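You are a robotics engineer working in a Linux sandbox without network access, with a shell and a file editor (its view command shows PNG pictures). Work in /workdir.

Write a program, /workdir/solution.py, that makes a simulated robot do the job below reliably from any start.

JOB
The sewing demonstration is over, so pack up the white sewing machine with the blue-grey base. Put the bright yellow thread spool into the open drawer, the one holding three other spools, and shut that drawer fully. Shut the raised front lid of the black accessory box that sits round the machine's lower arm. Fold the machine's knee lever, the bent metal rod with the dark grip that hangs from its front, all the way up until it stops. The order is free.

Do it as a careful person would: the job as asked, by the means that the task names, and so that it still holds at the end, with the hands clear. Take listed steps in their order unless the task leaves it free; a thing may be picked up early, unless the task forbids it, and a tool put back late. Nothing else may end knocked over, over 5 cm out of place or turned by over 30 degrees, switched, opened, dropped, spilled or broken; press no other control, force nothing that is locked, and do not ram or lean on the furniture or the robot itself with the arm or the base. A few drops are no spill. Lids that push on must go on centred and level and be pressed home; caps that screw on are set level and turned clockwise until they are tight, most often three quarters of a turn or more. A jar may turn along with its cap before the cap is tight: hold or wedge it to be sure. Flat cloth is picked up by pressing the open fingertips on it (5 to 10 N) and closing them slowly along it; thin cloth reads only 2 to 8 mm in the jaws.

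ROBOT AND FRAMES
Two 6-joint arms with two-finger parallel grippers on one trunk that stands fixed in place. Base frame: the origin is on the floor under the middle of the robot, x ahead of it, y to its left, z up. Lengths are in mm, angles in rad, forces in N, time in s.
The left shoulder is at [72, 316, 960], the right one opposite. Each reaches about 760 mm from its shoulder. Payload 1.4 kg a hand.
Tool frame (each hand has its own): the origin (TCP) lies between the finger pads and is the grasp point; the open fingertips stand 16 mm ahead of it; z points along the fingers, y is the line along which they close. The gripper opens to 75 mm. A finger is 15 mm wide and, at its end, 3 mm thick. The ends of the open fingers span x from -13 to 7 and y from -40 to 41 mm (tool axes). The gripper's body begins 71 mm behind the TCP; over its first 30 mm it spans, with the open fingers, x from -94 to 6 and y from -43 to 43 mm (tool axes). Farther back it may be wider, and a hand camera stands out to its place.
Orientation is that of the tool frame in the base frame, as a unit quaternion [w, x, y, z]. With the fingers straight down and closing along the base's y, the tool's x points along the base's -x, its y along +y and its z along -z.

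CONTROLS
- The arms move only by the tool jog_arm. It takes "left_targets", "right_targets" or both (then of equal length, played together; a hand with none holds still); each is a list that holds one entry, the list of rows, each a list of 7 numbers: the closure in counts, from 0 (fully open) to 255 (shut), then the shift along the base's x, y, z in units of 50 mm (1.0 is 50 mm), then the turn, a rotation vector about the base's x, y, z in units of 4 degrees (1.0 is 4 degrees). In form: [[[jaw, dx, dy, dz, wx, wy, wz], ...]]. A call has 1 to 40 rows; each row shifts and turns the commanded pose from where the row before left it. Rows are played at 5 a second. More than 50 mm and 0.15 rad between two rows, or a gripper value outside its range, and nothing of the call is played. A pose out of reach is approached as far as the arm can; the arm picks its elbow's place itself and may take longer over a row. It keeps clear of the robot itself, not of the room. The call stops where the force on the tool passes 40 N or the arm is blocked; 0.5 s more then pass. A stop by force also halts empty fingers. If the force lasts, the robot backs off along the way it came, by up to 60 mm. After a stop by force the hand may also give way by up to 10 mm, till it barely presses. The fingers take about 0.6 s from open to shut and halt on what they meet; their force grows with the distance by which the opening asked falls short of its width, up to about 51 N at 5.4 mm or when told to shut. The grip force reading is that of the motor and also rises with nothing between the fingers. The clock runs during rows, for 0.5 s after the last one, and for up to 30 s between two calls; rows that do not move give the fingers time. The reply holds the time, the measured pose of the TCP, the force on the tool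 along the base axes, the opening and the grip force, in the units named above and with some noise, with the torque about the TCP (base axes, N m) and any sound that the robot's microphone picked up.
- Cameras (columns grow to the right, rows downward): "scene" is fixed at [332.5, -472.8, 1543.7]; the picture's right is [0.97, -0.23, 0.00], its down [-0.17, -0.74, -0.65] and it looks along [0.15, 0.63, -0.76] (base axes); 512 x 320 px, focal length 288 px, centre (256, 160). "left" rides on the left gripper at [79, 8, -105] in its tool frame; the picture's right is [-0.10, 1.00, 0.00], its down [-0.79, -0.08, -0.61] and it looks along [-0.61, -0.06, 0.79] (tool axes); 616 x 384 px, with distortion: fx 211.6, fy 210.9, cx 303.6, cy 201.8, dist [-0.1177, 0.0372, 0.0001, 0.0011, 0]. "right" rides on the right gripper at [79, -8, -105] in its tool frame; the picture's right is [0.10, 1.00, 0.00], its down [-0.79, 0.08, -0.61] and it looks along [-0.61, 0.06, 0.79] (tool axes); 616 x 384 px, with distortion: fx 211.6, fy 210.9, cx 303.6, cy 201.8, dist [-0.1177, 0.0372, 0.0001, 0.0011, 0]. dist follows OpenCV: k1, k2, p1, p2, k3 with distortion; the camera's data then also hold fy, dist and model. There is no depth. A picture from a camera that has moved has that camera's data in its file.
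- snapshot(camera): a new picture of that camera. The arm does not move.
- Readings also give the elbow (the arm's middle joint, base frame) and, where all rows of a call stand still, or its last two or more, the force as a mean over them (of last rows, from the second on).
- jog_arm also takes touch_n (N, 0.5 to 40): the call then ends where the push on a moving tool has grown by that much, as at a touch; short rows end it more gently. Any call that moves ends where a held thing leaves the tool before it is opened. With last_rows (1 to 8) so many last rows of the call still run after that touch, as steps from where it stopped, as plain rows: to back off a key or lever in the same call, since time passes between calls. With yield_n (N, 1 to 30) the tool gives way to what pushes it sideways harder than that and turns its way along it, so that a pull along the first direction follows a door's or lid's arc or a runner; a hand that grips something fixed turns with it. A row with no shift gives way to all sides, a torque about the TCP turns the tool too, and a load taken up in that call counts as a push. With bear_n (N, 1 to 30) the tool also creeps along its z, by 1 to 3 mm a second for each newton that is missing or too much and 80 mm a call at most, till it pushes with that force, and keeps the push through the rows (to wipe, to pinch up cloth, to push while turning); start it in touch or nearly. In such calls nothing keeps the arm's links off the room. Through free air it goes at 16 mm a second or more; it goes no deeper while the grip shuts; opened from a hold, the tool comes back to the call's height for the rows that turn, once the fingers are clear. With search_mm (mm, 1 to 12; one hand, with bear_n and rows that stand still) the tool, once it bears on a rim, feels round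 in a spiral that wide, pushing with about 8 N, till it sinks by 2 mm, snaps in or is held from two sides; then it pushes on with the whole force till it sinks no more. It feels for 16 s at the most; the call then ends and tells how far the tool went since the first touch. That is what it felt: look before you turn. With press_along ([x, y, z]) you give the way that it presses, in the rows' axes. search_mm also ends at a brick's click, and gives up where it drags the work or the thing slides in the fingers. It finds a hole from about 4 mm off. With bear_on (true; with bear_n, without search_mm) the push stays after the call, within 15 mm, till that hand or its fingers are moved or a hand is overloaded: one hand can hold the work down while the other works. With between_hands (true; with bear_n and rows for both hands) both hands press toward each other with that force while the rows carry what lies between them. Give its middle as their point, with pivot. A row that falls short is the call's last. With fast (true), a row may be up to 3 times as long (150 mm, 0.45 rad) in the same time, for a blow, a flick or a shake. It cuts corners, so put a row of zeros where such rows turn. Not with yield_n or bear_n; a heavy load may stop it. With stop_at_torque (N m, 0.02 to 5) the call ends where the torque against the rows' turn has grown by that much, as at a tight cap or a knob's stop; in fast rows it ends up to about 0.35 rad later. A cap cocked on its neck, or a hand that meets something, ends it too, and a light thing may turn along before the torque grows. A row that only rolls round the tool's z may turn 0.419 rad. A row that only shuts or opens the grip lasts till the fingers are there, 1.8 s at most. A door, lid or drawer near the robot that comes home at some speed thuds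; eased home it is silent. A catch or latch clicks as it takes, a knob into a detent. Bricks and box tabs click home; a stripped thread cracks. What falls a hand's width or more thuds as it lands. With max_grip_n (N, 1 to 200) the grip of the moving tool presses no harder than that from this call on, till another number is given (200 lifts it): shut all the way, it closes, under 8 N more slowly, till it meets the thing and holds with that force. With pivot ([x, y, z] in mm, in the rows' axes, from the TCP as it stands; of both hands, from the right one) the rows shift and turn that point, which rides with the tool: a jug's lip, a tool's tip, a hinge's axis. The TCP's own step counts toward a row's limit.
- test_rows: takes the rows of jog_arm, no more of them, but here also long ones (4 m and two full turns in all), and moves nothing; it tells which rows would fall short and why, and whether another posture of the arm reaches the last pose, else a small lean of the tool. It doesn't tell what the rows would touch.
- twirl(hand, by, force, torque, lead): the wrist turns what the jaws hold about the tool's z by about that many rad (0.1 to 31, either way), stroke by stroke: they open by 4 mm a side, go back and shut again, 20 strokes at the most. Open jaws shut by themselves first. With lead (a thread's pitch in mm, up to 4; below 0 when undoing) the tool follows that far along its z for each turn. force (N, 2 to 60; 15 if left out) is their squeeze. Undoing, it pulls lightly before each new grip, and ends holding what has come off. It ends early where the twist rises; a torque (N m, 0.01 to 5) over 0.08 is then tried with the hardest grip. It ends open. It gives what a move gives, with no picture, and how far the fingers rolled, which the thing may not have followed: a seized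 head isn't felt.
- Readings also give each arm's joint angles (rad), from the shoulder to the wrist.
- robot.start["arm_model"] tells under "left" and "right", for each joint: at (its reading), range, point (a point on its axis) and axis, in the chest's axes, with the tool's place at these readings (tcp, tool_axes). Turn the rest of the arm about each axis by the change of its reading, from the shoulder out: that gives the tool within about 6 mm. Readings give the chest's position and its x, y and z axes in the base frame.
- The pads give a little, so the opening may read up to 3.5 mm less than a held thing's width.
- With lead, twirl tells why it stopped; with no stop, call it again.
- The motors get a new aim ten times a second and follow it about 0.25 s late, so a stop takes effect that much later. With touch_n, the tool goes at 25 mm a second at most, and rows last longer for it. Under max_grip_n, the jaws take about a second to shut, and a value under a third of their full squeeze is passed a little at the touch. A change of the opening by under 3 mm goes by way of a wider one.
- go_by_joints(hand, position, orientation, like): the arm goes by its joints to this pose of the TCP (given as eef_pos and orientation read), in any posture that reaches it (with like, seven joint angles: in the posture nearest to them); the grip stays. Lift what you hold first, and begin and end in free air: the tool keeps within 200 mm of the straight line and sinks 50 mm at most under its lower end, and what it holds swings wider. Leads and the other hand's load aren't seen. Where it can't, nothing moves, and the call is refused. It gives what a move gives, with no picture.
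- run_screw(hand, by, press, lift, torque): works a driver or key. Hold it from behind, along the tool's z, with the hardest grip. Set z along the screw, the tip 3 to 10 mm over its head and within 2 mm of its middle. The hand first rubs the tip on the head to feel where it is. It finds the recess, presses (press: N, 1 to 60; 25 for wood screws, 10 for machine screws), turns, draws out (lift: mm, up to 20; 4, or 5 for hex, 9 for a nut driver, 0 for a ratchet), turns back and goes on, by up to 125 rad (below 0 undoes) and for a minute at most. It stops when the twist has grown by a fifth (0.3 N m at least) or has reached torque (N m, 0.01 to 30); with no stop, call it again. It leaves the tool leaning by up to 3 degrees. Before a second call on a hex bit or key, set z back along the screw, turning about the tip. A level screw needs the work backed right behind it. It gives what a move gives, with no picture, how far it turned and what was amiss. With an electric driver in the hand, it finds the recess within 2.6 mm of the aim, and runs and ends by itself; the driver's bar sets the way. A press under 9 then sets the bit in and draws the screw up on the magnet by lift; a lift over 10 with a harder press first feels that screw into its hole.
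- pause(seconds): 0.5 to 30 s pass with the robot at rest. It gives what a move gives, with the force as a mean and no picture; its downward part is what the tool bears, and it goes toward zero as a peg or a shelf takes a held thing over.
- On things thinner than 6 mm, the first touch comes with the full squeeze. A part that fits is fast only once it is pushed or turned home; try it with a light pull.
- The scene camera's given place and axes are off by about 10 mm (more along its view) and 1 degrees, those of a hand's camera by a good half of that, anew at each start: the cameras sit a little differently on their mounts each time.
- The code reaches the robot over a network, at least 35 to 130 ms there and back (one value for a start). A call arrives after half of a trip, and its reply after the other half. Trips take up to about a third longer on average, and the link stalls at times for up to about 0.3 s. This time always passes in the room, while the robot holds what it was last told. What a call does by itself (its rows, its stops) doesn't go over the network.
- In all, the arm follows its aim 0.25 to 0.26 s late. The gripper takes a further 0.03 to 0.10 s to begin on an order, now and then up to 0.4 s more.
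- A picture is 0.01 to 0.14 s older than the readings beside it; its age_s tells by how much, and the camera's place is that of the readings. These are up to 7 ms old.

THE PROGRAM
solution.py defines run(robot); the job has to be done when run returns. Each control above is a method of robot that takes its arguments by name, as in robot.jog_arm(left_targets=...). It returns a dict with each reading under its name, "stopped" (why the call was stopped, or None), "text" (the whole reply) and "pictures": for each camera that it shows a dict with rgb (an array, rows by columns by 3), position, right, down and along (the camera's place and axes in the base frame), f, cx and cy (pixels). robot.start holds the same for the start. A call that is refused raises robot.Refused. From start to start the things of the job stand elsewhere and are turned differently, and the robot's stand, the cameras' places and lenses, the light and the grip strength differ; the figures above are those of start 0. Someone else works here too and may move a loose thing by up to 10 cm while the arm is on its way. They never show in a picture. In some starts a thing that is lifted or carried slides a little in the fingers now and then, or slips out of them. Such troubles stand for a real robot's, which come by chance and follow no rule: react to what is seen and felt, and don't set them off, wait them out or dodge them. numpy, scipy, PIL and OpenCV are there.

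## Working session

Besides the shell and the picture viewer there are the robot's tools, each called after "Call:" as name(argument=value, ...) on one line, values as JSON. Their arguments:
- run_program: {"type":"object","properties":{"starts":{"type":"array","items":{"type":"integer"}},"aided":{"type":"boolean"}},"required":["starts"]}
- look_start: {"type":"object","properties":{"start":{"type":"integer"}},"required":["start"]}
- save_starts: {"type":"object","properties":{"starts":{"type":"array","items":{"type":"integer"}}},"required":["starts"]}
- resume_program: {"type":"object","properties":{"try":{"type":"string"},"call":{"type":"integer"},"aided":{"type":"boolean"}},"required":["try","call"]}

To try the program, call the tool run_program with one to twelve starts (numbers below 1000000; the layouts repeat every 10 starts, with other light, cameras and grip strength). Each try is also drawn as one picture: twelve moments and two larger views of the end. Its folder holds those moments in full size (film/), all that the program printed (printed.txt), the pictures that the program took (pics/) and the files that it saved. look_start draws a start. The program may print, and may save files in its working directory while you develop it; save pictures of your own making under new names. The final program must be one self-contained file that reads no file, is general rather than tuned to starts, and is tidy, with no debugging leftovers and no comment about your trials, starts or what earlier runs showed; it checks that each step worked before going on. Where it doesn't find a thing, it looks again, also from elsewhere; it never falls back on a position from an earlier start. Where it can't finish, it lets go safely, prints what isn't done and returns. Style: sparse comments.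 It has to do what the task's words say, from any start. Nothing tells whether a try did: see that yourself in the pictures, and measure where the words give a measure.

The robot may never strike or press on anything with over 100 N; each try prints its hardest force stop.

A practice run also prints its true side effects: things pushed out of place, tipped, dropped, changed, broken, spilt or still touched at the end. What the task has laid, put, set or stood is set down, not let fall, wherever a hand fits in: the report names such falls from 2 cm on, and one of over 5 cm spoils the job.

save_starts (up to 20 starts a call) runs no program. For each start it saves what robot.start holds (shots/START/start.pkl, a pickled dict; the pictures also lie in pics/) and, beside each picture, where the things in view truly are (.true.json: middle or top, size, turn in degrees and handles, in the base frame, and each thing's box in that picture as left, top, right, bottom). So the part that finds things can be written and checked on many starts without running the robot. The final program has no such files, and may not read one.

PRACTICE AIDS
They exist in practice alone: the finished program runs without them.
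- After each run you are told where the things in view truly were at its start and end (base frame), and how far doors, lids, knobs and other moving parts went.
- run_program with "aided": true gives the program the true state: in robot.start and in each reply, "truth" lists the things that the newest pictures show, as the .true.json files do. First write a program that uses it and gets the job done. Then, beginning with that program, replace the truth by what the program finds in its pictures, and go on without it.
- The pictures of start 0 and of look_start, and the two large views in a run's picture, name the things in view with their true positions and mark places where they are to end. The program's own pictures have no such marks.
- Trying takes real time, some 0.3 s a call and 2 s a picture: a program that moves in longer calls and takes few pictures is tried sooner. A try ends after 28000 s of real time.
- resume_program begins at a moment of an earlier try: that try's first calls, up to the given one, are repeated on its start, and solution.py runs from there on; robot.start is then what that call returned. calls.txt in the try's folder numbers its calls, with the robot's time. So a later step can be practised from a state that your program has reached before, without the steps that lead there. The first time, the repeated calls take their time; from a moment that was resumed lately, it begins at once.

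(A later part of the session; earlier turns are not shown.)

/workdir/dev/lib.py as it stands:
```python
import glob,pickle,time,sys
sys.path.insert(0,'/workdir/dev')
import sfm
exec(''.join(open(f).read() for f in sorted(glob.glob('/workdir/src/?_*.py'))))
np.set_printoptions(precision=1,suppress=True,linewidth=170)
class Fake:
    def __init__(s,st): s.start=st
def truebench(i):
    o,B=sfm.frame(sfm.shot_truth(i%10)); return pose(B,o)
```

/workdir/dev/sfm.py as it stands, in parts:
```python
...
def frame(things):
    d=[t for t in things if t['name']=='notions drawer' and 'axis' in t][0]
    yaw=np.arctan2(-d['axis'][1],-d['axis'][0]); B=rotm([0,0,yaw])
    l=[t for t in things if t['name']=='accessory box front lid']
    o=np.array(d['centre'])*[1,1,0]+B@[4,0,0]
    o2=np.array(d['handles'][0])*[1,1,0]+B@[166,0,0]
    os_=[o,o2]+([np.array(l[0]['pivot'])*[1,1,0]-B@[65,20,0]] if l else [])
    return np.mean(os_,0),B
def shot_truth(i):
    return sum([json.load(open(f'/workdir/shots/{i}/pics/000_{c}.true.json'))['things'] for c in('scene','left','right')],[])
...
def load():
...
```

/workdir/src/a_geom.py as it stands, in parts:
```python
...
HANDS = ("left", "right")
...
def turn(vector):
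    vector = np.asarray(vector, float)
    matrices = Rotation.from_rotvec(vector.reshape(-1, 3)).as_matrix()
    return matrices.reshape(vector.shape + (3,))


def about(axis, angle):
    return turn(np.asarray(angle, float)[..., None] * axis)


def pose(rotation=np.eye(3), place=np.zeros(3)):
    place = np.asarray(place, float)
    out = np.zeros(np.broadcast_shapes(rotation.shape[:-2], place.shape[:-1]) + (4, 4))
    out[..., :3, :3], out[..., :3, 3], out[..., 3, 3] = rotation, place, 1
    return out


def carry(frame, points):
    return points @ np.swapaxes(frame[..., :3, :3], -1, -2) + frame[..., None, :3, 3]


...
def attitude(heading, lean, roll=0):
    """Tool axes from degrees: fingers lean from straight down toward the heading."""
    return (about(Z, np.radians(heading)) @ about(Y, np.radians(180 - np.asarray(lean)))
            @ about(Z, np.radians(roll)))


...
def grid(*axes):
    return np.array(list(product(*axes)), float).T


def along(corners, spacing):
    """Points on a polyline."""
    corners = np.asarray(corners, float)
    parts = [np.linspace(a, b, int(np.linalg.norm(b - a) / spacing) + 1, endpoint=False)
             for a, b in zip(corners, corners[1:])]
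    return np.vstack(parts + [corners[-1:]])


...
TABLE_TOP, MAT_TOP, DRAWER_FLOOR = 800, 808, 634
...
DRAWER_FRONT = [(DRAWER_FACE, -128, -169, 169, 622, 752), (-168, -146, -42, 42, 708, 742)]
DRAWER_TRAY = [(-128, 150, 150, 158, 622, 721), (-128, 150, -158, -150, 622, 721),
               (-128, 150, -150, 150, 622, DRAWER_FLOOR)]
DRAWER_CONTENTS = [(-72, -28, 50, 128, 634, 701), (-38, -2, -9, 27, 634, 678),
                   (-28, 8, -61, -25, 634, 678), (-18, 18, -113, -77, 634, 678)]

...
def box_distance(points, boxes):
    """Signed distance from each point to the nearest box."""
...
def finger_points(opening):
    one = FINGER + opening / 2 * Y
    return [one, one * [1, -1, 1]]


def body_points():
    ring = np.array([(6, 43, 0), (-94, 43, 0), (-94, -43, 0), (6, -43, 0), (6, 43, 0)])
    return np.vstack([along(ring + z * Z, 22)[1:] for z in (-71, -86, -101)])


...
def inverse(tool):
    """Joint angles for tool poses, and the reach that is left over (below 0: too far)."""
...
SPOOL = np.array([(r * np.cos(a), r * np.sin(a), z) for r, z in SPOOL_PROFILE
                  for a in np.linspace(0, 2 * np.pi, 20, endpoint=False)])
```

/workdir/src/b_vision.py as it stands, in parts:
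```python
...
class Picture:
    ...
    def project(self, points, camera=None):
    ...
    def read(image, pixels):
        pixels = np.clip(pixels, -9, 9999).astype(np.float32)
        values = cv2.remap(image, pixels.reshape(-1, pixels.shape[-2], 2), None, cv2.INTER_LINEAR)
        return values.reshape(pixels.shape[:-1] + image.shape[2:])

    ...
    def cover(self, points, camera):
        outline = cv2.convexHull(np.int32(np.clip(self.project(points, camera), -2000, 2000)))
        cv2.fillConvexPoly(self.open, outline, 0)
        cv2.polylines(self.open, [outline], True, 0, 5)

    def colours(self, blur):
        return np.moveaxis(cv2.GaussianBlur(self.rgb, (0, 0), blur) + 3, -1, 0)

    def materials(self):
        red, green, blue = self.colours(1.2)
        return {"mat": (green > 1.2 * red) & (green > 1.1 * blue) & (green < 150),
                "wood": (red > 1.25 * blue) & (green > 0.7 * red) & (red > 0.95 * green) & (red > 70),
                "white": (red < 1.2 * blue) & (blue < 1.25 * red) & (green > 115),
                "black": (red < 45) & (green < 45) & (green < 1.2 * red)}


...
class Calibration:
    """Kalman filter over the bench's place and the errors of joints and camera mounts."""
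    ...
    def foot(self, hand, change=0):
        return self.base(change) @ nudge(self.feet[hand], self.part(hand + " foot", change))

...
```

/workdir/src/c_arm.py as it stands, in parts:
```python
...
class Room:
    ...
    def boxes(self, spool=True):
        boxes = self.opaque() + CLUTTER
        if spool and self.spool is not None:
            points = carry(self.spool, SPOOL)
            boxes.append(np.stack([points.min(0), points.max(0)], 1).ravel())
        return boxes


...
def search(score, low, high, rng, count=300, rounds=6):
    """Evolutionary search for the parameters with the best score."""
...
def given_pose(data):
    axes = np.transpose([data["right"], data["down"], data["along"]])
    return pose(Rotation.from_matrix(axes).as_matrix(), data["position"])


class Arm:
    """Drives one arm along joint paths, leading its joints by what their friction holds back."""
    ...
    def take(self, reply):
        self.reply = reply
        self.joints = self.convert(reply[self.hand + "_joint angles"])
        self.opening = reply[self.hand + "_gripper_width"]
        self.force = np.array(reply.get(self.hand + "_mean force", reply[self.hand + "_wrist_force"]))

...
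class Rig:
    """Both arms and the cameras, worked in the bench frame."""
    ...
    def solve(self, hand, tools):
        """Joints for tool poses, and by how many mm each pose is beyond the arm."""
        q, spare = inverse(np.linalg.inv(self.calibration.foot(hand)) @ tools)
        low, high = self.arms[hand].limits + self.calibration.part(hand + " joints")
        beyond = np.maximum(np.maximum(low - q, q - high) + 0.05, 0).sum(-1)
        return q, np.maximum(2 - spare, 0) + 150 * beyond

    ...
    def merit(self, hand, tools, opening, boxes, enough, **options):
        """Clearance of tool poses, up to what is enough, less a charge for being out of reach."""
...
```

```bash
cd /workdir && cat > dev/t4.py <<'E'
exec(open('/workdir/dev/lib.py').read())
np.set_printoptions(precision=2)
for run in ('runs/006_start0','runs/006_start5'):
  st,log=pickle.load(open(run+'/log.pkl','rb'))
  for h in HANDS:
    arm=Arm(Fake(st),h); cmd=arm.command.copy(); data=[]
    n=0
    for e in log:
        if e[0]=='note': continue
        n+=1
        if e[0]!='jog_arm' or h+'_targets' not in e[1] or n>107: continue
        for r in e[1][h+'_targets'][0]:
            cmd[:3,3]+=50*np.array(r[1:4]); cmd[:3,:3]=turn(np.radians(4*np.array(r[4:])))@cmd[:3,:3]
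        q0=arm.joints
        arm.take(e[2])
        data.append((cmd.copy(),arm.joints,np.degrees(arm.joints-q0),n))
    C=np.array([d[0] for d in data[1:]]);Q=np.array([d[1] for d in data[1:]]);M=np.array([d[2] for d in data[1:]])
    def lag(p):
        c=C.copy(); c[:,:3,3]+=p[:3]; c[:,:3,:3]=c[:,:3,:3]@turn(np.radians(p[3:6]))
        return np.degrees(inverse(np.linalg.inv(arm.foot)@c)[0]-Q)
    w=abs(M)>.12
    s=least_squares(lambda p:((lag(p)-np.sign(M)*p[6:])*w).ravel(),np.zeros(12),loss='soft_l1',f_scale=.1)
    print(h,'bias',s.x[:6],'f',s.x[6:],'res',s.fun.reshape(-1,6).std(0))
    if h=='right' and run[-1]=='0':
        for d,l,m in zip(data[1:],lag(s.x),M): print(d[3],np.clip(m,-9,9),l)
E
python3 dev/t4.py
```

```text
left bias [  0.04   0.91 -13.79  -0.19  -0.1    0.04] f [ 0.13  0.34  0.21 -0.05  0.23  0.32] res [0.14 0.23 0.23 0.31 0.18 0.12]
right bias [  0.17  -0.55 -36.37  -0.13  -0.11  -0.02] f [ 0.21  0.7   0.35 -0.15  0.18  0.2 ] res [0.08 0.34 0.37 0.39 0.18 0.11]
4 [-9.   -9.    9.   -9.    0.46  0.06] [-0.33 -0.44  0.97 -0.95 -0.16  0.02]
65 [ 9.    9.   -9.   -3.09 -9.   -9.  ] [ 0.32  0.67 -0.32  0.02 -0.21 -0.15]
67 [ 9.    7.62 -8.82 -2.41  9.   -9.  ] [ 0.15  0.9  -0.79  0.26  0.25 -0.16]
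69 [-9. -9.  9. -9. -9.  9.] [-0.41 -0.54  0.33 -0.56 -0.37  0.25]
71 [ 3.78  9.   -9.    9.    4.53 -9.  ] [ 0.19  0.25  0.58 -0.44  0.1  -0.04]
73 [ 9.   -3.38  9.   -9.    9.    9.  ] [ 0.23 -0.83  0.76 -1.22  0.22  0.45]
74 [-0.11 -0.29  0.4  -0.4  -0.11  0.  ] [ 0.1  -0.65 -0.49  0.24 -0.07  0.21]
75 [ 0.   -1.03 -0.74  1.32  0.    0.06] [ 0.29 -0.79 -0.35 -0.14  0.25  0.32]
76 [ 0.23  0.   -0.06  0.    0.11  0.  ] [ 0.23 -0.79 -0.3  -0.14  0.27  0.41]
77 [0. 0. 0. 0. 0. 0.] [ 0.23 -0.79 -0.3  -0.14  0.27  0.5 ]
78 [ 0.    0.    0.    0.   -0.11  0.4 ] [ 0.23 -0.79 -0.3  -0.14  0.39  0.19]
79 [ 0.06 -1.6   6.3  -4.24  0.23 -0.06] [ 0.06 -0.74  0.47  0.45  0.16 -0.42]
80 [-0.06 -1.2  -0.63  1.49  0.   -0.4 ] [ 0.12 -0.8  -0.35 -0.12  0.24 -0.2 ]
81 [ 0.06 -0.06  0.    0.    0.    0.06] [ 0.2  -0.74 -0.4  -0.12  0.33  0.39]
82 [0.   0.   0.   0.   0.17 0.63] [ 0.2  -0.74 -0.4  -0.12  0.24 -0.08]
83 [ 0.    0.    0.    0.   -0.57 -0.63] [ 0.2  -0.74 -0.4  -0.12 -0.07 -0.17]
84 [ 0.69  2.58 -5.27  2.75  0.97  0.4 ] [ 0.26 -0.28 -0.79  0.61  0.36  0.27]
85 [ 0.11 -0.8  -1.03  1.66  0.52  0.23] [ 0.14 -0.71 -0.34 -0.12 -0.    0.04]
86 [ 0.    0.    0.    0.11 -0.69 -0.23] [ 0.14 -0.71 -0.35 -0.23 -0.22 -0.32]
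87 [ 0.    0.    0.    0.    0.17 -0.17] [ 0.14 -0.71 -0.34 -0.23  0.28 -0.15]
88 [ 0.    0.   -0.11 -0.11  0.52  0.29] [ 0.14 -0.71 -0.23 -0.12 -0.08  0.12]
90 [-9.    9.   -9.    9.   -4.01  9.  ] [-0.22  1.12 -0.69  0.47 -0.13  0.39]
91 [0.11 0.8  0.06 0.4  0.4  0.11] [-0.02 -0.82 -0.35 -0.12  0.08 -0.02]
92 [ 0.   -1.09 -0.74  0.86 -0.4   0.  ] [-0.02 -1.05  0.11 -0.22 -0.05 -0.01]
93 [ 0.   -0.23  0.    0.11  0.4  -0.11] [-0.02 -0.82  0.11 -0.34  0.22  0.1 ]
94 [ 0.    0.    0.    0.   -0.17  0.11] [-0.02 -0.82  0.11 -0.34 -0.28 -0.01]
95 [0.   0.   0.   0.   0.06 0.  ] [-0.02 -0.82  0.11 -0.34 -0.34 -0.01]
96 [-0.17 -3.5   9.   -5.61  0.   -0.17] [-0.38 -0.18 -0.9   0.42 -0.38 -0.4 ]
97 [-0.23 -0.92 -1.72  1.43 -0.29  0.  ] [-0.25 -0.65 -0.37 -0.28 -0.28 -0.39]
98 [ 0.23  0.    0.    0.    0.52 -0.34] [ 0.08 -0.65 -0.37 -0.28 -0.01 -0.05]
99 [-0.23  0.   -0.11 -0.11 -0.52  0.52] [-0.12 -0.65 -0.25 -0.16 -0.17 -0.  ]
100 [ 0.23 -0.11 -0.29  0.29  0.29 -0.29] [ 0.08 -0.54  0.04 -0.45  0.22 -0.28]
101 [ 0.86  3.72 -7.62  3.61  0.23  0.8 ] [ 0.36  1.21 -0.78  0.62  0.49  0.49]
102 [ 0.23 -0.11 -0.46  1.2   0.4   0.52] [ 0.24 -0.36 -0.47  0.11  0.21  0.15]
103 [-0.29 -0.29 -0.34  0.52 -0.4  -0.4 ] [-0.07 -0.85  0.13 -0.53 -0.15 -0.25]
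104 [0.29 0.11 0.   0.06 0.29 0.  ] [ 0.07 -0.96  0.14 -0.59  0.23 -0.26]
105 [-0.23 -0.11 -0.06  0.   -0.11  0.  ] [-0.13 -0.85  0.19 -0.59 -0.33 -0.25]
107 [ 2.64  5.9   9.   -9.    1.43 -9.  ] [ 0.05  0.49  0.    0.35 -0.71 -0.23]
left bias [  0.15   0.07 -35.91  -0.2   -0.12   0.01] f [0.11 0.76 0.33 0.25 0.25 0.18] res [0.09 0.5  0.25 0.31 0.18 0.09]
right bias [  0.78   0.02 -34.64   0.03  -0.18  -0.13] f [0.16 0.73 0.33 0.14 0.21 0.15] res [0.1  0.42 0.23 0.25 0.15 0.09]
```

```bash
cd /workdir && cat dev/ortho.py dev/o2.py; ls v; python3 -c "
import cv2,numpy as np
a=[cv2.imread('runs/006_start0/pics/%s_left.png'%n) for n in ('008','015','036','057')]
cv2.imwrite('v/a.png',cv2.resize(np.vstack([np.hstack(a[:2]),np.hstack(a[2:])]),None,fx=1.3,fy=1.3,interpolation=cv2.INTER_CUBIC))"
```

```text
from sfm import *
def proj(v,P):
    x=(P-v['c'])@v['R']; z=np.maximum(x[...,2],1e-3); a,b=x[...,0]/z,x[...,1]/z; k1,k2,p1,p2,_=v['dist']; r=a*a+b*b
    g=1+k1*r+k2*r*r
    u=(a*g+2*p1*a*b+p2*(r+2*a*a))*v['K'][0,0]+v['K'][0,2]; w=(b*g+p1*(r+2*b*b)+2*p2*a*b)*v['K'][1,1]+v['K'][1,2]
    return np.stack([u,w],-1),x[...,2]
def ortho(V,ax,val,ra,rb,s=2,sel=lambda v:True,grid=50):
    a=np.arange(ra[1],ra[2],np.sign(ra[2]-ra[1])/s); b=np.arange(rb[1],rb[2],np.sign(rb[2]-rb[1])/s)
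    P=np.zeros((len(b),len(a),3)); P[...,ax]=val; P[...,ra[0]]=a; P[...,rb[0]]=b[:,None]
    L=[]
    for v in V:
        if v['nobs']<40 or not sel(v): continue
        uv,z=proj(v,P); uv=np.clip(uv,-10,1000).astype(np.float32)
        im=cv2.remap(v['rgb'],uv,None,cv2.INTER_CUBIC).astype(np.float16)
        m=cv2.remap(np.full(v['rgb'].shape[:2],255,np.uint8) if v['cam']=='scene' else gmask(v['cam']),uv,None,cv2.INTER_NEAREST)
        im[(m==0)|(z<20)]=np.nan; L.append(im)
    print(len(L)); L=np.sort(np.array(L[:24]),0); n=(~np.isnan(L)).sum(0)
    im=np.nan_to_num(np.take_along_axis(L,(np.maximum(n-1,0)//2)[None],0)[0]).astype(np.uint8)[...,::-1].copy()
    for x in range(-1000,1500,grid):
        i=abs(a-x).argmin()
        if abs(a[i]-x)<1: im[::3,i]=(255,0,255); cv2.putText(im,str(x),(int(i)+2,12),0,0.45,(0,0,255),1)
        i=abs(b-x).argmin()
        if abs(b[i]-x)<1: im[i,::3]=(255,0,255); cv2.putText(im,str(x),(2,int(i)-2),0,0.45,(0,0,255),1)
    return im
if __name__=='__main__':
    V,X,_,_=pickle.load(open('ba.pkl','rb'))
    cv2.imwrite('../v/a.png',ortho(V,2,804,(1,480,-520),(0,380,-220),1.6,lambda v:v['c'][2]>1080))
from ortho import *
V,X,_,_=pickle.load(open('map.pkl','rb'))
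a=ortho(V,1,-203,(0,-170,260),(2,1150,560),1.5,lambda v:v['tag'] in[(2,18),(2,22),(2,23),(2,26),(4,22),(4,23),(4,18),(12,-1),(17,-1),(2,20)] and v['c'][1]>0)
b=ortho(V,0,92,(1,200,-330),(2,1150,560),1.5,lambda v:v['tag'] in[(2,3),(2,7),(2,4),(2,17),(2,21),(4,3),(4,7),(2,6),(2,20)])
c=ortho(V,2,640,(1,170,-170),(0,60,-150),2,lambda v:v['cam']=='scene' and v['c'][0]>-300)
d=ortho(V,2,830,(1,1000,240),(0,320,-100),1,lambda v:v['cam']=='scene')
im=np.vstack([np.hstack([a,b]),np.hstack([c,d])])
cv2.imwrite('../v/a.png',(255*(im/255.)**0.7).astype(np.uint8))
a.png
b.png
```

View /workdir/v/a.png

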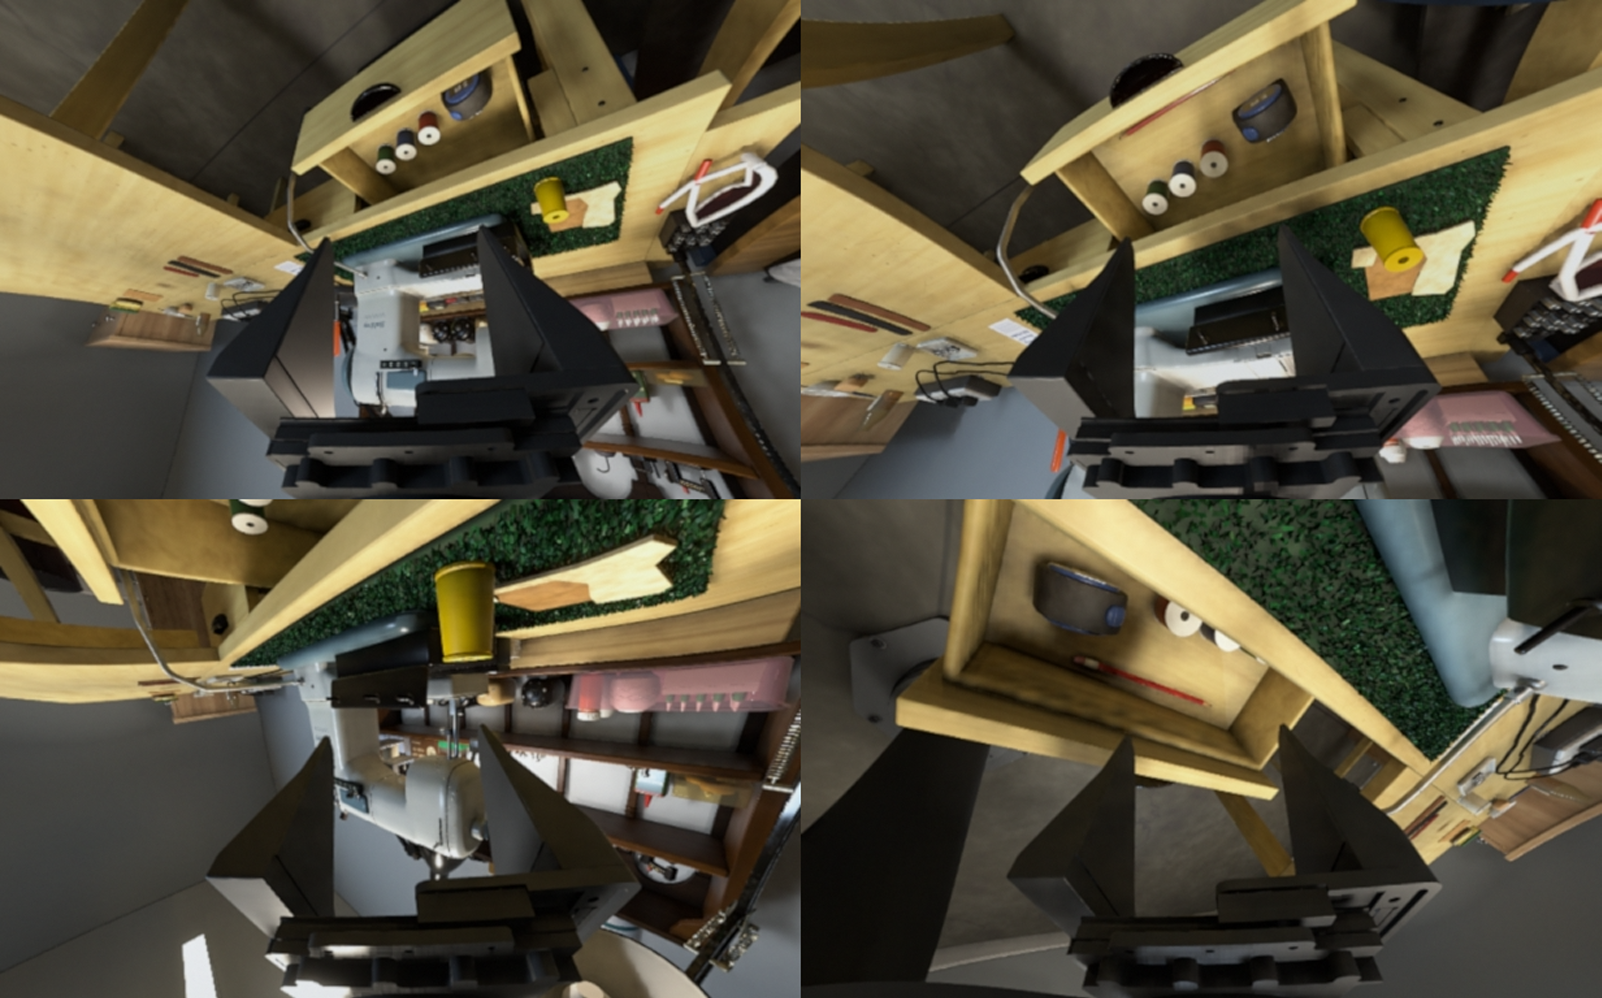

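```bash
cd /workdir && cat >> dev/lib.py <<'E'

def logpics(run):
    st,log=pickle.load(open(run+'/log.pkl','rb')); out=[]
    for e in log:
        if e[0]=='note' and e[1]=='pic':
            d=e[2]; p=Picture(d['name'],dict(st['pictures'][d['name']],rgb=d['rgb']),d['joints'],d['opening']); p.pose=d['pose']; p.d=d; p.share=d['share']
            if d['mount'] is not None:
                for part in finger_points(p.opening) + [body_points()]: p.cover(part,d['mount'])
            out.append(p)
    return out
def crop(p,pts,half=60,s=5,centre=None,col=(255,0,255)):
    uv=p.project(pts); c=np.int32(uv.mean(0) if centre is None else centre)-half
    im=cv2.warpAffine(p.rgb,np.array([[s,0,-s*c[0]],[0,s,-s*c[1]]],float),(2*half*s,2*half*s),flags=cv2.INTER_CUBIC).clip(0,255).astype(np.uint8)[...,::-1].copy()
    for u in (uv-c)*s: cv2.circle(im,tuple(int(round(x)) for x in np.clip(u,-99,9999)),1,col,-1)
    return im
def sheet(ims,cols,name='a'):
    ims=list(ims)+[ims[0]*0]*(-len(ims)%cols)
    cv2.imwrite(f'/workdir/v/{name}.png',np.vstack([np.hstack(ims[i:i+cols]) for i in range(0,len(ims),cols)]))
def truespool(i):
    t=[t for t in sfm.shot_truth(i) if t['name']=='thread spool'][0]
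    return carry(np.linalg.inv(truebench(i)),np.array([t.get('centre',t.get('middle'))]))[0]
E
cat > dev/t5.py <<'E'
exec(open('/workdir/dev/lib.py').read())
np.set_printoptions(precision=2)
print([t for t in sfm.shot_truth(0) if t['name']=='thread spool'][0])
ims=[]
for r,i in(('runs/006_start0',0),('runs/006_start5',5)):
    P=logpics(r); c=truespool(i); print(c)
    for k in (6,7,14):
        ims.append(crop(P[k],SPOOL+c,50,5))
sheet(ims,3)
for i in range(0,40):
    st=pickle.load(open(f'shots/{i}/start.pkl','rb'))
    for cam in ('scene','left','right'):
        t=[t for t in sfm.json.load(open(f'shots/{i}/pics/000_{cam}.true.json'))['things'] if t['name']=='thread spool']
        if not t: continue
        l,tp,r,b=[int(x) for x in t[0]['box']]; p=Picture(cam,st['pictures'][cam]); R,G,B=p.colours(0.7)
        s=B/G; sub=s[max(tp,0):b+1,max(l,0):r+1]; g=G[max(tp,0):b+1,max(l,0):r+1]; rr=R[max(tp,0):b+1,max(l,0):r+1]
        m=sub<=np.percentile(sub,25)
        wood=p.materials()['wood']
        if i<14 or cam!='scene': print(i,cam,sub.shape,'B/G',np.percentile(sub,[3,25,40]),'G',int(g[m].mean()),'R/G',(rr/g)[m].mean().round(2),'wood',np.percentile(s[wood],[.5,3,50]))
E
python3 dev/t5.py
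```

```text
{'name': 'thread spool', 'centre': [436.0, 347.0, 833.0], 'size': [35.0, 35.0, 50.0], 'yaw': 179.0, 'tilt': 0, 'foot_top_z': [808.0, 858.0], 'box': [228, 113, 238, 129]}
[ 33.83 156.1  833.  ]
[ 33. 231. 833.]
0 scene (17, 11) B/G [0.04 0.12 0.22] G 157 R/G 1.2 wood [0.38 0.5  0.66]Traceback (most recent call last):
  File "/workdir/dev/t5.py", line 15, in <module>
    l,tp,r,b=[int(x) for x in t[0]['box']]; p=Picture(cam,st['pictures'][cam]); R,G,B=p.colours(0.7)
                              ~~~~^^^^^^^
KeyError: 'box'
```

View /workdir/v/a.png

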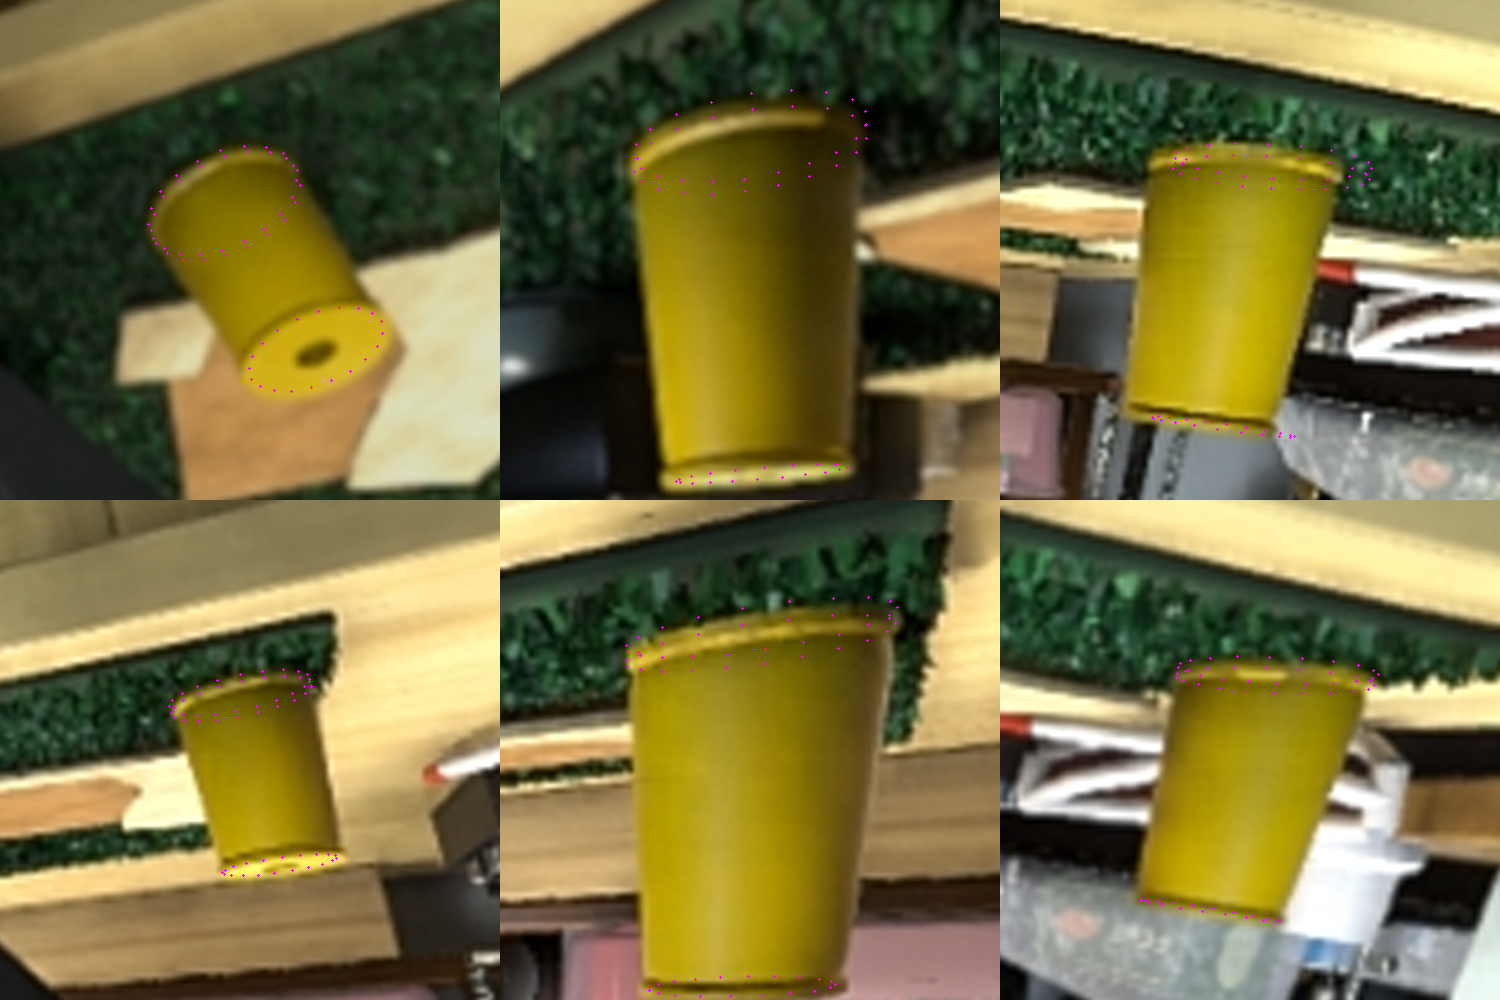

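```bash
cd /workdir && sed -i "s/if t\['name'\]=='thread spool'\]$/if t['name']=='thread spool' and 'box' in t]/" dev/t5.py && sed -i 's/^SPOOL_PROFILE = .*/SPOOL_PROFILE = [(17.4, -25), (17.4, -23), (14.5, 25)]/' src/a_geom.py && python3 dev/t5.py | tail -n +4
```

```text
0 scene (17, 11) B/G [0.04 0.12 0.22] G 157 R/G 1.2 wood [0.38 0.5  0.66]
1 scene (16, 12) B/G [0.08 0.27 0.36] G 95 R/G 1.26 wood [0.41 0.51 0.68]
1 left (37, 33) B/G [0.1  0.2  0.39] G 145 R/G 1.22 wood [0.13 0.38 0.68]
1 right (33, 30) B/G [0.04 0.11 0.32] G 143 R/G 1.17 wood [0.13 0.48 0.69]
2 scene (26, 17) B/G [0.03 0.07 0.16] G 130 R/G 1.17 wood [0.08 0.5  0.64]
2 left (17, 13) B/G [0.05 0.1  0.23] G 118 R/G 1.14 wood [0.34 0.46 0.69]
2 right (32, 37) B/G [0.04 0.15 0.3 ] G 152 R/G 1.2 wood [0.46 0.56 0.67]
3 scene (24, 15) B/G [0.03 0.08 0.14] G 149 R/G 1.12 wood [0.33 0.52 0.66]
4 scene (26, 16) B/G [0.03 0.07 0.16] G 118 R/G 1.18 wood [0.15 0.48 0.64]
4 right (61, 65) B/G [0.02 0.07 0.19] G 134 R/G 1.23 wood [0.04 0.46 0.82]
5 scene (24, 15) B/G [0.03 0.08 0.15] G 123 R/G 1.19 wood [0.19 0.5  0.65]
5 left (33, 28) B/G [0.1  0.21 0.39] G 135 R/G 1.2 wood [0.14 0.46 0.67]
5 right (14, 15) B/G [0.13 0.32 0.4 ] G 140 R/G 1.14 wood [0.49 0.55 0.7 ]
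6 scene (24, 15) B/G [0.03 0.08 0.16] G 140 R/G 1.26 wood [0.22 0.5  0.64]
7 scene (27, 16) B/G [0.03 0.06 0.12] G 146 R/G 1.22 wood [0.11 0.49 0.69]
7 left (17, 19) B/G [0.13 0.3  0.47] G 132 R/G 1.16 wood [0.38 0.46 0.67]
7 right (17, 15) B/G [0.08 0.25 0.33] G 176 R/G 1.14 wood [0.43 0.47 0.68]
8 scene (25, 15) B/G [0.03 0.08 0.16] G 121 R/G 1.21 wood [0.15 0.46 0.63]
8 left (34, 33) B/G [0.06 0.18 0.32] G 123 R/G 1.19 wood [0.14 0.44 0.67]
8 right (32, 22) B/G [0.06 0.15 0.3 ] G 177 R/G 1.21 wood [0.45 0.5  0.7 ]
9 scene (16, 10) B/G [0.06 0.18 0.25] G 154 R/G 1.17 wood [0.39 0.51 0.67]
9 right (37, 39) B/G [0.05 0.15 0.3 ] G 153 R/G 1.11 wood [0.28 0.57 0.69]
10 scene (20, 12) B/G [0.03 0.11 0.2 ] G 144 R/G 1.25 wood [0.22 0.5  0.67]
11 scene (20, 12) B/G [0.05 0.12 0.21] G 140 R/G 1.2 wood [0.23 0.52 0.67]
11 left (37, 34) B/G [0.1  0.21 0.37] G 144 R/G 1.23 wood [0.14 0.4  0.68]
11 right (28, 25) B/G [0.05 0.15 0.35] G 153 R/G 1.2 wood [0.34 0.47 0.68]
12 scene (26, 16) B/G [0.07 0.16 0.29] G 81 R/G 1.28 wood [0.3  0.45 0.68]
12 left (28, 15) B/G [0.06 0.12 0.24] G 105 R/G 1.18 wood [0.36 0.46 0.71]
12 right (33, 43) B/G [0.04 0.14 0.27] G 118 R/G 1.16 wood [0.27 0.57 0.68]
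13 scene (25, 15) B/G [0.03 0.08 0.14] G 145 R/G 1.14 wood [0.14 0.51 0.66]
14 right (52, 75) B/G [0.03 0.11 0.24] G 140 R/G 1.19 wood [0.04 0.27 0.67]
15 left (29, 24) B/G [0.09 0.23 0.4 ] G 156 R/G 1.17 wood [0.2  0.43 0.66]
15 right (15, 11) B/G [0.15 0.35 0.41] G 149 R/G 1.2 wood [0.45 0.49 0.68]
17 left (18, 20) B/G [0.14 0.28 0.4 ] G 130 R/G 1.2 wood [0.35 0.46 0.67]
18 left (36, 35) B/G [0.06 0.17 0.33] G 129 R/G 1.21 wood [0.14 0.39 0.75]
18 right (25, 19) B/G [0.05 0.14 0.25] G 172 R/G 1.21 wood [0.43 0.48 0.69]
19 right (37, 40) B/G [0.04 0.13 0.27] G 131 R/G 1.19 wood [0.25 0.56 0.68]
21 left (35, 30) B/G [0.08 0.16 0.31] G 109 R/G 1.21 wood [0.11 0.41 0.67]
21 right (30, 25) B/G [0.05 0.14 0.33] G 149 R/G 1.25 wood [0.43 0.47 0.78]
22 left (16, 13) B/G [0.04 0.1  0.23] G 103 R/G 1.16 wood [0.37 0.47 0.7 ]
22 right (34, 42) B/G [0.05 0.14 0.27] G 121 R/G 1.25 wood [0.38 0.55 0.65]
24 right (49, 78) B/G [0.03 0.13 0.24] G 120 R/G 1.19 wood [0.04 0.26 0.67]
25 left (7, 11) B/G [0.35 0.69 0.79] G 65 R/G 1.12 wood [0.35 0.44 0.69]
25 right (24, 23) B/G [0.07 0.21 0.39] G 176 R/G 1.16 wood [0.46 0.49 0.69]
27 left (31, 25) B/G [0.1  0.24 0.39] G 143 R/G 1.18 wood [0.21 0.47 0.65]
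27 right (26, 18) B/G [0.07 0.23 0.32] G 168 R/G 1.18 wood [0.43 0.48 0.67]
28 left (33, 32) B/G [0.08 0.18 0.3 ] G 118 R/G 1.21 wood [0.21 0.48 0.83]
28 right (12, 13) B/G [0.17 0.34 0.45] G 159 R/G 1.17 wood [0.44 0.52 0.68]
29 right (39, 43) B/G [0.04 0.13 0.26] G 143 R/G 1.18 wood [0.21 0.58 0.67]
31 left (36, 31) B/G [0.09 0.2  0.38] G 147 R/G 1.24 wood [0.14 0.36 0.68]
31 right (33, 29) B/G [0.05 0.12 0.28] G 114 R/G 1.14 wood [0.13 0.54 0.69]
32 left (19, 5) B/G [0.3  0.45 0.5 ] G 46 R/G 1.04 wood [0.43 0.46 0.67]
32 right (33, 42) B/G [0.04 0.14 0.28] G 135 R/G 1.12 wood [0.29 0.59 0.71]
34 right (57, 66) B/G [0.03 0.09 0.2 ] G 133 R/G 1.19 wood [0.04 0.45 0.68]
35 left (26, 22) B/G [0.08 0.22 0.41] G 155 R/G 1.21 wood [0.33 0.46 0.82]
35 right (32, 28) B/G [0.05 0.11 0.28] G 142 R/G 1.17 wood [0.36 0.47 0.68]
37 right (29, 20) B/G [0.06 0.16 0.28] G 163 R/G 1.15 wood [0.34 0.48 0.67]
38 left (37, 34) B/G [0.09 0.21 0.36] G 139 R/G 1.19 wood [0.25 0.45 0.83]
38 right (33, 24) B/G [0.05 0.12 0.26] G 127 R/G 1.19 wood [0.32 0.52 0.67]
39 right (39, 44) B/G [0.04 0.13 0.26] G 124 R/G 1.25 wood [0.25 0.56 0.66]
```

```bash
cd /workdir && cat > dev/t6.py <<'E'
exec(open('/workdir/dev/lib.py').read())
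def boxlines(bs):
    L=[]
    for b in bs:
        c=grid(b[0:2],b[2:4],b[4:6]).T
        for i in range(8):
            for j in range(i):
                if (c[i]!=c[j]).sum()==1: L.append(along([c[i],c[j]],4))
    return np.vstack(L)
P=logpics('runs/006_start0')+logpics('runs/006_start5')
B=boxlines(DRAWER_FRONT+DRAWER_CONTENTS+[(-110,-92,-95,75,634,642)]+DRAWER_TRAY[:2])
ims=[]
for k in (8,15,25,32):
    p=P[k]; p.rgb=255*(p.rgb/255)**.7; print(p.name,p.pose[:3,3])
    ims.append(crop(p,B,110,3,p.project(np.array([[-70,0,660.]]))[0]))
sheet(ims,2,'b')
E
python3 dev/t6.py
```

```text
left [-26.  118.  926.7]
right [-135.7   14.5  892.5]
left [-129.8  199.4  874.9]
right [-138.3    8.3  901. ]
```

View /workdir/v/b.png

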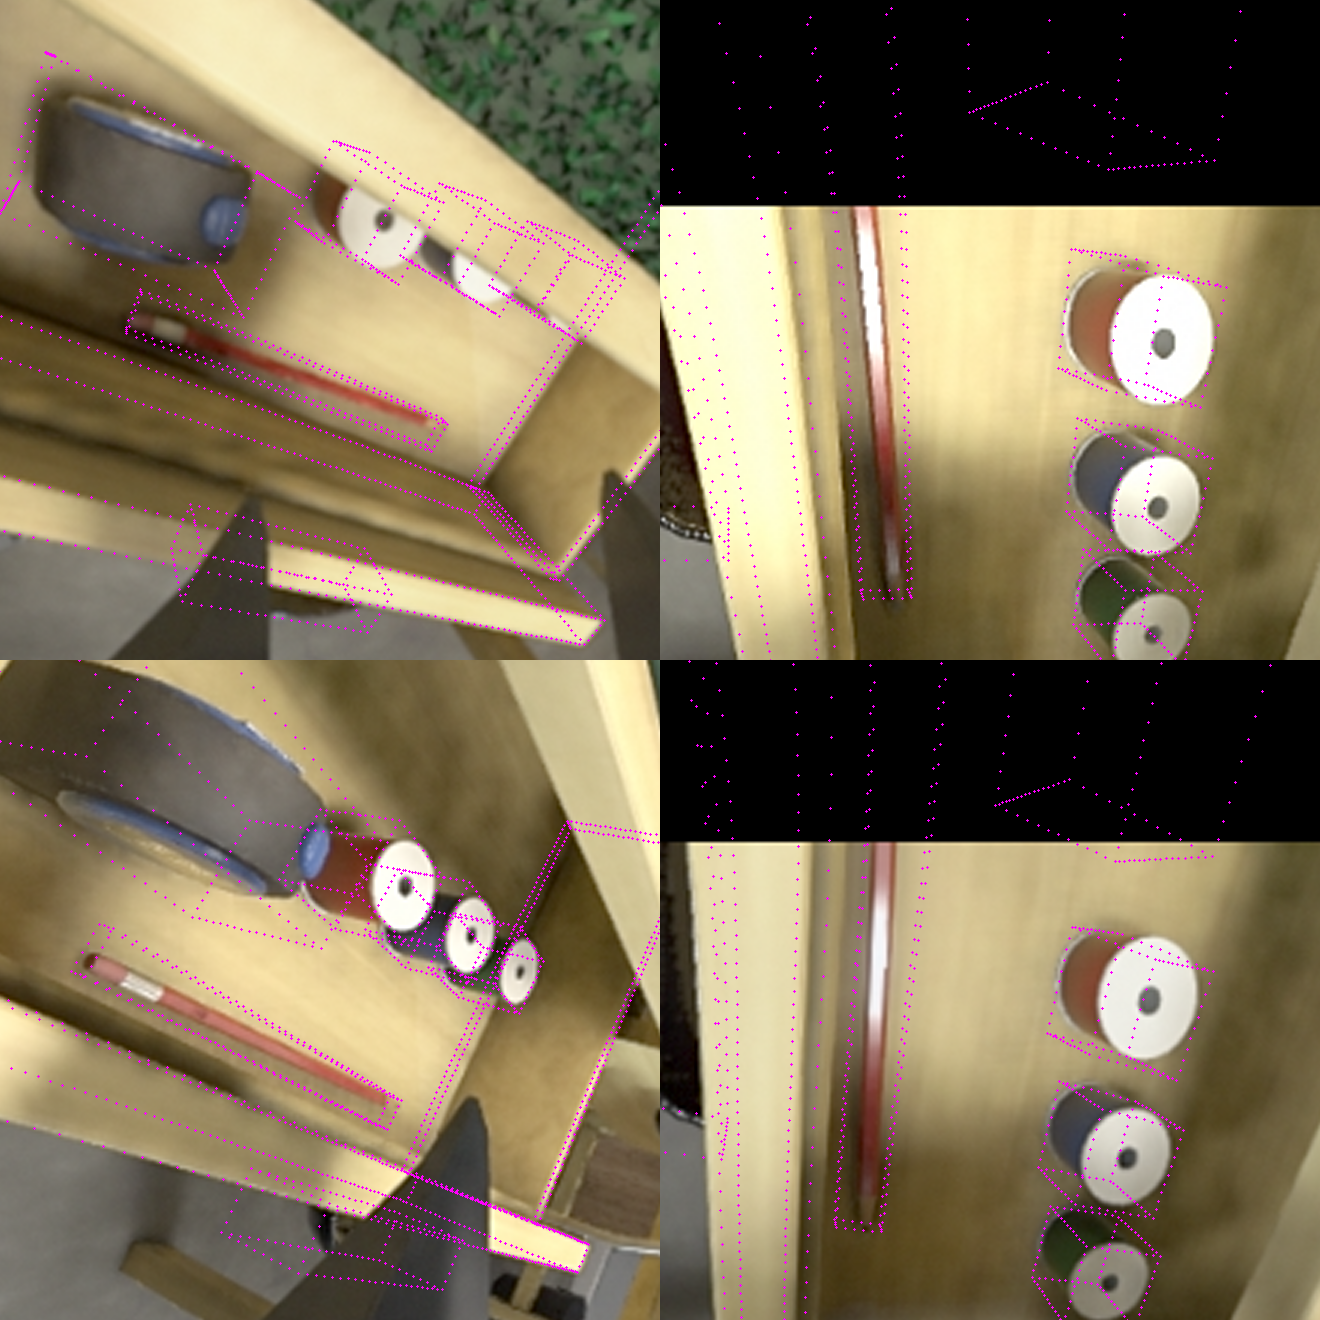

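```bash
cd /workdir && python3 - <<'E'
s=open('src/a_geom.py').read()
s=s.replace('''DRAWER_TRAY = [(-128, 150, 150, 158, 622, 721), (-128, 150, -158, -150, 622, 721),
               (-128, 150, -150, 150, 622, DRAWER_FLOOR)]
DRAWER_CONTENTS = [(-72, -28, 50, 128, 634, 701), (-38, -2, -9, 27, 634, 678),
                   (-28, 8, -61, -25, 634, 678), (-18, 18, -113, -77, 634, 678)]''','''DRAWER_TRAY = [(-128, 150, 147, 158, 622, 721), (-128, 150, -158, -147, 622, 721),
               (-128, -117, -147, 147, 622, 721), (-128, 150, -147, 147, 622, DRAWER_FLOOR)]
DRAWER_CONTENTS = [(-72, -28, 50, 128, 634, 701), (-108, -95, -93, 75, 634, 641),
                   (-37, -3, -8, 26, 634, 678), (-26, 6, -59, -27, 634, 678),
                   (-16, 16, -111, -79, 634, 678)]''')
open('src/a_geom.py','w').write(s)
E
cat >> dev/lib.py <<'E'
def truerig(i):
    st=pickle.load(open(f'/workdir/shots/{i}/start.pkl','rb')); rig=Rig(Fake(st))
    mounts={h:a.mount for h,a in rig.arms.items()}; mounts['scene']=given_pose(st['pictures']['scene'])
    rig.calibration=Calibration(truebench(i),{h:a.foot for h,a in rig.arms.items()},mounts)
    for h,a in rig.arms.items(): a.joints=np.array([np.sign(a.foot[1,3])*.5,-0.35,1.75,1.3,np.pi/2,0])
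    return rig
E
cat > dev/t7.py <<'E'
exec(open('/workdir/dev/lib.py').read())
for i in (0,6,4,2,1):
    rig=truerig(i); boxes=[b for b in rig.room.boxes() if b[5]!=634 and b[4]<900 and b[2]<300]
    for h in HANDS:
      for tilt in (0.01,10):
        out=[]
        for L in (-20,0,15,30,45,60,75):
            def load(p): # tool in spool frame
                return pose(attitude(0,L),np.c_[0*p[:,0],0*p[:,0],p[:,5]])
            def spool(p):
                R=about(Z,np.radians(p[:,2]))@turn(np.radians(np.c_[p[:,3],p[:,4],0*p[:,0]]))
                S=pose(R,np.c_[p[:,0],p[:,1],0*p[:,0]]); S[:,2,3]=634-carry(S,SPOOL)[...,2].min(1); return S
            def score(p):
                S=spool(p)
                return np.minimum(rig.merit(h,S@load(p),42,boxes,30),box_distance(carry(S,SPOOL),boxes).min(1)+8)
            b,v=search(score,[-100,-130,-180,-tilt,-tilt,12],[-30,130,180,tilt,tilt,20],rig.rng,100,14)
            out.append(f'{L}:{v:.0f}'+(f'({b[0]:.0f},{b[1]:.0f},h{b[2]:.0f})' if v>0 else ''))
        print(i,h,int(tilt),*out)
E
time python3 dev/t7.py
```

```text
0 left 0 -20:-4 0:7(-69,-29,h-92) 15:6(-69,-24,h-96) 30:5(-74,-49,h-103) 45:4(-69,-119,h-91) 60:4(-68,-123,h-90) 75:-2
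0 left 10 -20:-4 0:3(-97,0,h-0) 15:8(-58,-25,h-91) 30:8(-61,-73,h-92) 45:7(-61,-118,h-91) 60:-2 75:4(-64,-113,h-88)
0 right 0 -20:-33 0:-111 15:-110 30:0(-79,-83,h-0) 45:-4 60:-7 75:-5
0 right 10 -20:-18 0:-7 15:-6 30:5(-67,-46,h-0) 45:5(-71,-52,h0) 60:-6 75:-5
6 left 0 -20:-6 0:6(-70,12,h-91) 15:6(-69,-37,h-96) 30:5(-74,-20,h-103) 45:4(-70,-124,h-92) 60:4(-68,-119,h-90) 75:-2
6 left 10 -20:-4 0:6(-68,29,h-93) 15:8(-67,-17,h-93) 30:7(-59,-44,h-92) 45:7(-59,-117,h-92) 60:5(-50,-112,h-82) 75:-3
6 right 0 -20:-158 0:-261 15:-260 30:-77 45:-6 60:-7 75:-5
6 right 10 -20:-52 0:-88 15:-86 30:-6 45:-6 60:-5 75:-5
4 left 0 -20:-7 0:-4 15:6(-69,31,h-96) 30:5(-74,-2,h-103) 45:-4 60:4(-68,-122,h-90) 75:4(-67,-116,h-89)
4 left 10 -20:-6 0:2(-99,30,h-0) 15:8(-56,-25,h-94) 30:9(-57,-69,h-96) 45:4(-70,1,h-112) 60:5(-55,-118,h-85) 75:-4
4 right 0 -20:-9 0:-7 15:1(-98,89,h-0) 30:5(-74,-11,h-0) 45:-4 60:-5 75:-5
4 right 10 -20:-4 0:-7 15:6(-79,-47,h-0) 30:5(-84,-10,h-4) 45:5(-72,-44,h0) 60:-2 75:-5
2 left 0 -20:-4 0:-7 15:-1 30:4(-75,8,h-0) 45:-4 60:-3 75:-3
2 left 10 -20:-0 0:1(-99,100,h0) 15:1(-100,106,h1) 30:5(-90,6,h-4) 45:2(-75,13,h-0) 60:-1 75:-4
2 right 0 -20:-9 0:-7 15:-4 30:5(-74,-81,h-0) 45:-1 60:-2 75:-5
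2 right 10 -20:-3 0:-4 15:6(-83,-82,h-0) 30:5(-75,-60,h0) 45:5(-71,-73,h0) 60:5(-55,-58,h86) 75:-5
1 left 0 -20:-287 0:-389 15:-387 30:-204 45:-52 60:-7 75:-6
1 left 10 -20:-149 0:-216 15:-213 30:-71 45:-9 60:-5 75:-5
1 right 0 -20:-20 0:-32 15:-28 30:5(-74,-69,h0) 45:-5 60:-4 75:-5
1 right 10 -20:-8 0:-7 15:5(-79,5,h2) 30:5(-80,-91,h-1) 45:5(-70,-67,h0) 60:-1 75:-5
real	0m13.231s
user	0m13.387s
sys	0m0.044s
```

```bash
cd /workdir && cat > dev/t8.py <<'E'
exec(open('/workdir/dev/lib.py').read())
print([t for t in sfm.shot_truth(0) if t['name'] in('notions drawer','folding knee lever arm','accessory box front lid')][:3])
for i in (2,9,12,1,5,7,8,11,15,25,35,21,31):
    rig=truerig(i); boxes=rig.room.boxes(); c=truespool(i%10); out=[]
    o,B=sfm.frame(sfm.shot_truth(i))
    for h in HANDS:
        def tools(p):
            R=attitude(p[:,0],p[:,1]); return pose(R,c+p[:,2,None]*Z)
        b,v=search(lambda p:rig.merit(h,tools(p),60,boxes,10)-.1*p[:,1],[-90,0,5],[90,110,15],rig.rng,100,14)
        out.append((h,rig.calibration.foot(h)[:3,3],b,float(rig.solve(h,tools(b[None]))[1][0].round(1))))
    print(i,o[:2],c[:2],*[x for y in out for x in y])
E
time python3 dev/t8.py
```

```text
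[{'name': 'notions drawer', 'top': [523.0, 213.0, 634.0], 'size': [280.0, 220.0], 'yaw': -45.0}, {'name': 'notions drawer', 'centre': [520.0, 210.0, 665.0], 'handles': [[405.0, 95.0, 733.0]], 'moves': 'slides', 'axis': [-0.71, -0.71, 0.0], 'now': 150.0, 'shut_open': [0.0, 270.0], 'box': [203, 144, 306, 220]}, {'name': 'accessory box front lid', 'centre': [548.0, 268.0, 875.0], 'handles': [[492.0, 323.0, 883.0]], 'moves': 'turns', 'axis': [0.71, -0.71, 0.01], 'pivot': [554.0, 273.0, 858.0], 'now': 100.0, 'shut_open': [0.0, 100.0], 'box': [248, 110, 288, 133]}]
2 [670.  31.] [ 29. 142.] left [-609.9  269.   919.3] [-11.3  41.1   5. ] 0.0 right [-609.9 -331.   919.3] [36.  91.2 11.8] 25.0
9 [670.  31.] [19. 91.] left [-610.  269.  919.] [-15.7  41.7   5. ] 0.0 right [-610. -331.  919.] [24.4 80.2  5. ] 0.0
12 [670.  31.] [ 29. 142.] left [-610.   269.1  919.2] [-11.9  41.1   5. ] 0.0 right [-610.  -330.9  919.2] [36.5 91.2 11.8] 25.0
1 [ 720. -219.] [ 23. 229.] left [-660.2  518.9  919.3] [-22.5  68.7   5.4] 0.0 right [-660.2  -81.1  919.3] [24.2 72.6 14.3] 0.0
5 [ 720. -219.] [ 33. 231.] left [-660.1  519.1  919.3] [-23.5  72.7  15. ] 0.0 right [-660.1  -80.9  919.3] [23.4 78.2 13.5] 0.0
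7 [ 720. -219.] [ 23. 202.] left [-660.   519.1  919.3] [-24.1  74.   11.7] 0.0 right [-660.   -80.9  919.3] [22.8 67.5 10.6] 0.0
8 [ 720. -219.] [ 23. 165.] left [-659.8  519.   919.1] [-27.6  87.4  15. ] 0.0 right [-659.8  -81.   919.1] [20.6 62.5 13.4] 0.0
11 [ 720. -219.] [ 23. 229.] left [-659.8  519.   919.2] [-23.7  68.6   9.4] 0.0 right [-659.8  -81.   919.2] [24.3 72.3 14.1] 0.0
15 [ 720. -219.] [ 33. 231.] left [-660.  519.  919.] [-22.3  72.6  13.4] 0.0 right [-660.  -81.  919.] [25.  78.2 14.9] 0.0
25 [ 720. -219.] [ 33. 231.] left [-659.9  519.   919.1] [-22.6  72.6   8.6] 0.0 right [-659.9  -81.   919.1] [24.3 78.1 15. ] 0.0
35 [ 720. -219.] [ 33. 231.] left [-660.   519.1  919.1] [-22.5  72.7  12.7] 0.0 right [-660.   -80.9  919.1] [24.9 78.1 15. ] 0.0
21 [ 720. -219.] [ 23. 229.] left [-660.1  519.1  919.1] [-24.4  68.8   6.8] 0.0 right [-660.1  -80.9  919.1] [24.  72.5 13.1] 0.0
31 [ 720. -219.] [ 23. 229.] left [-659.8  519.   919.1] [-22.9  68.6   5. ] 0.0 right [-659.8  -81.   919.1] [24.5 72.3 14. ] 0.0
real	0m2.746s
user	0m2.762s
sys	0m0.175s
```

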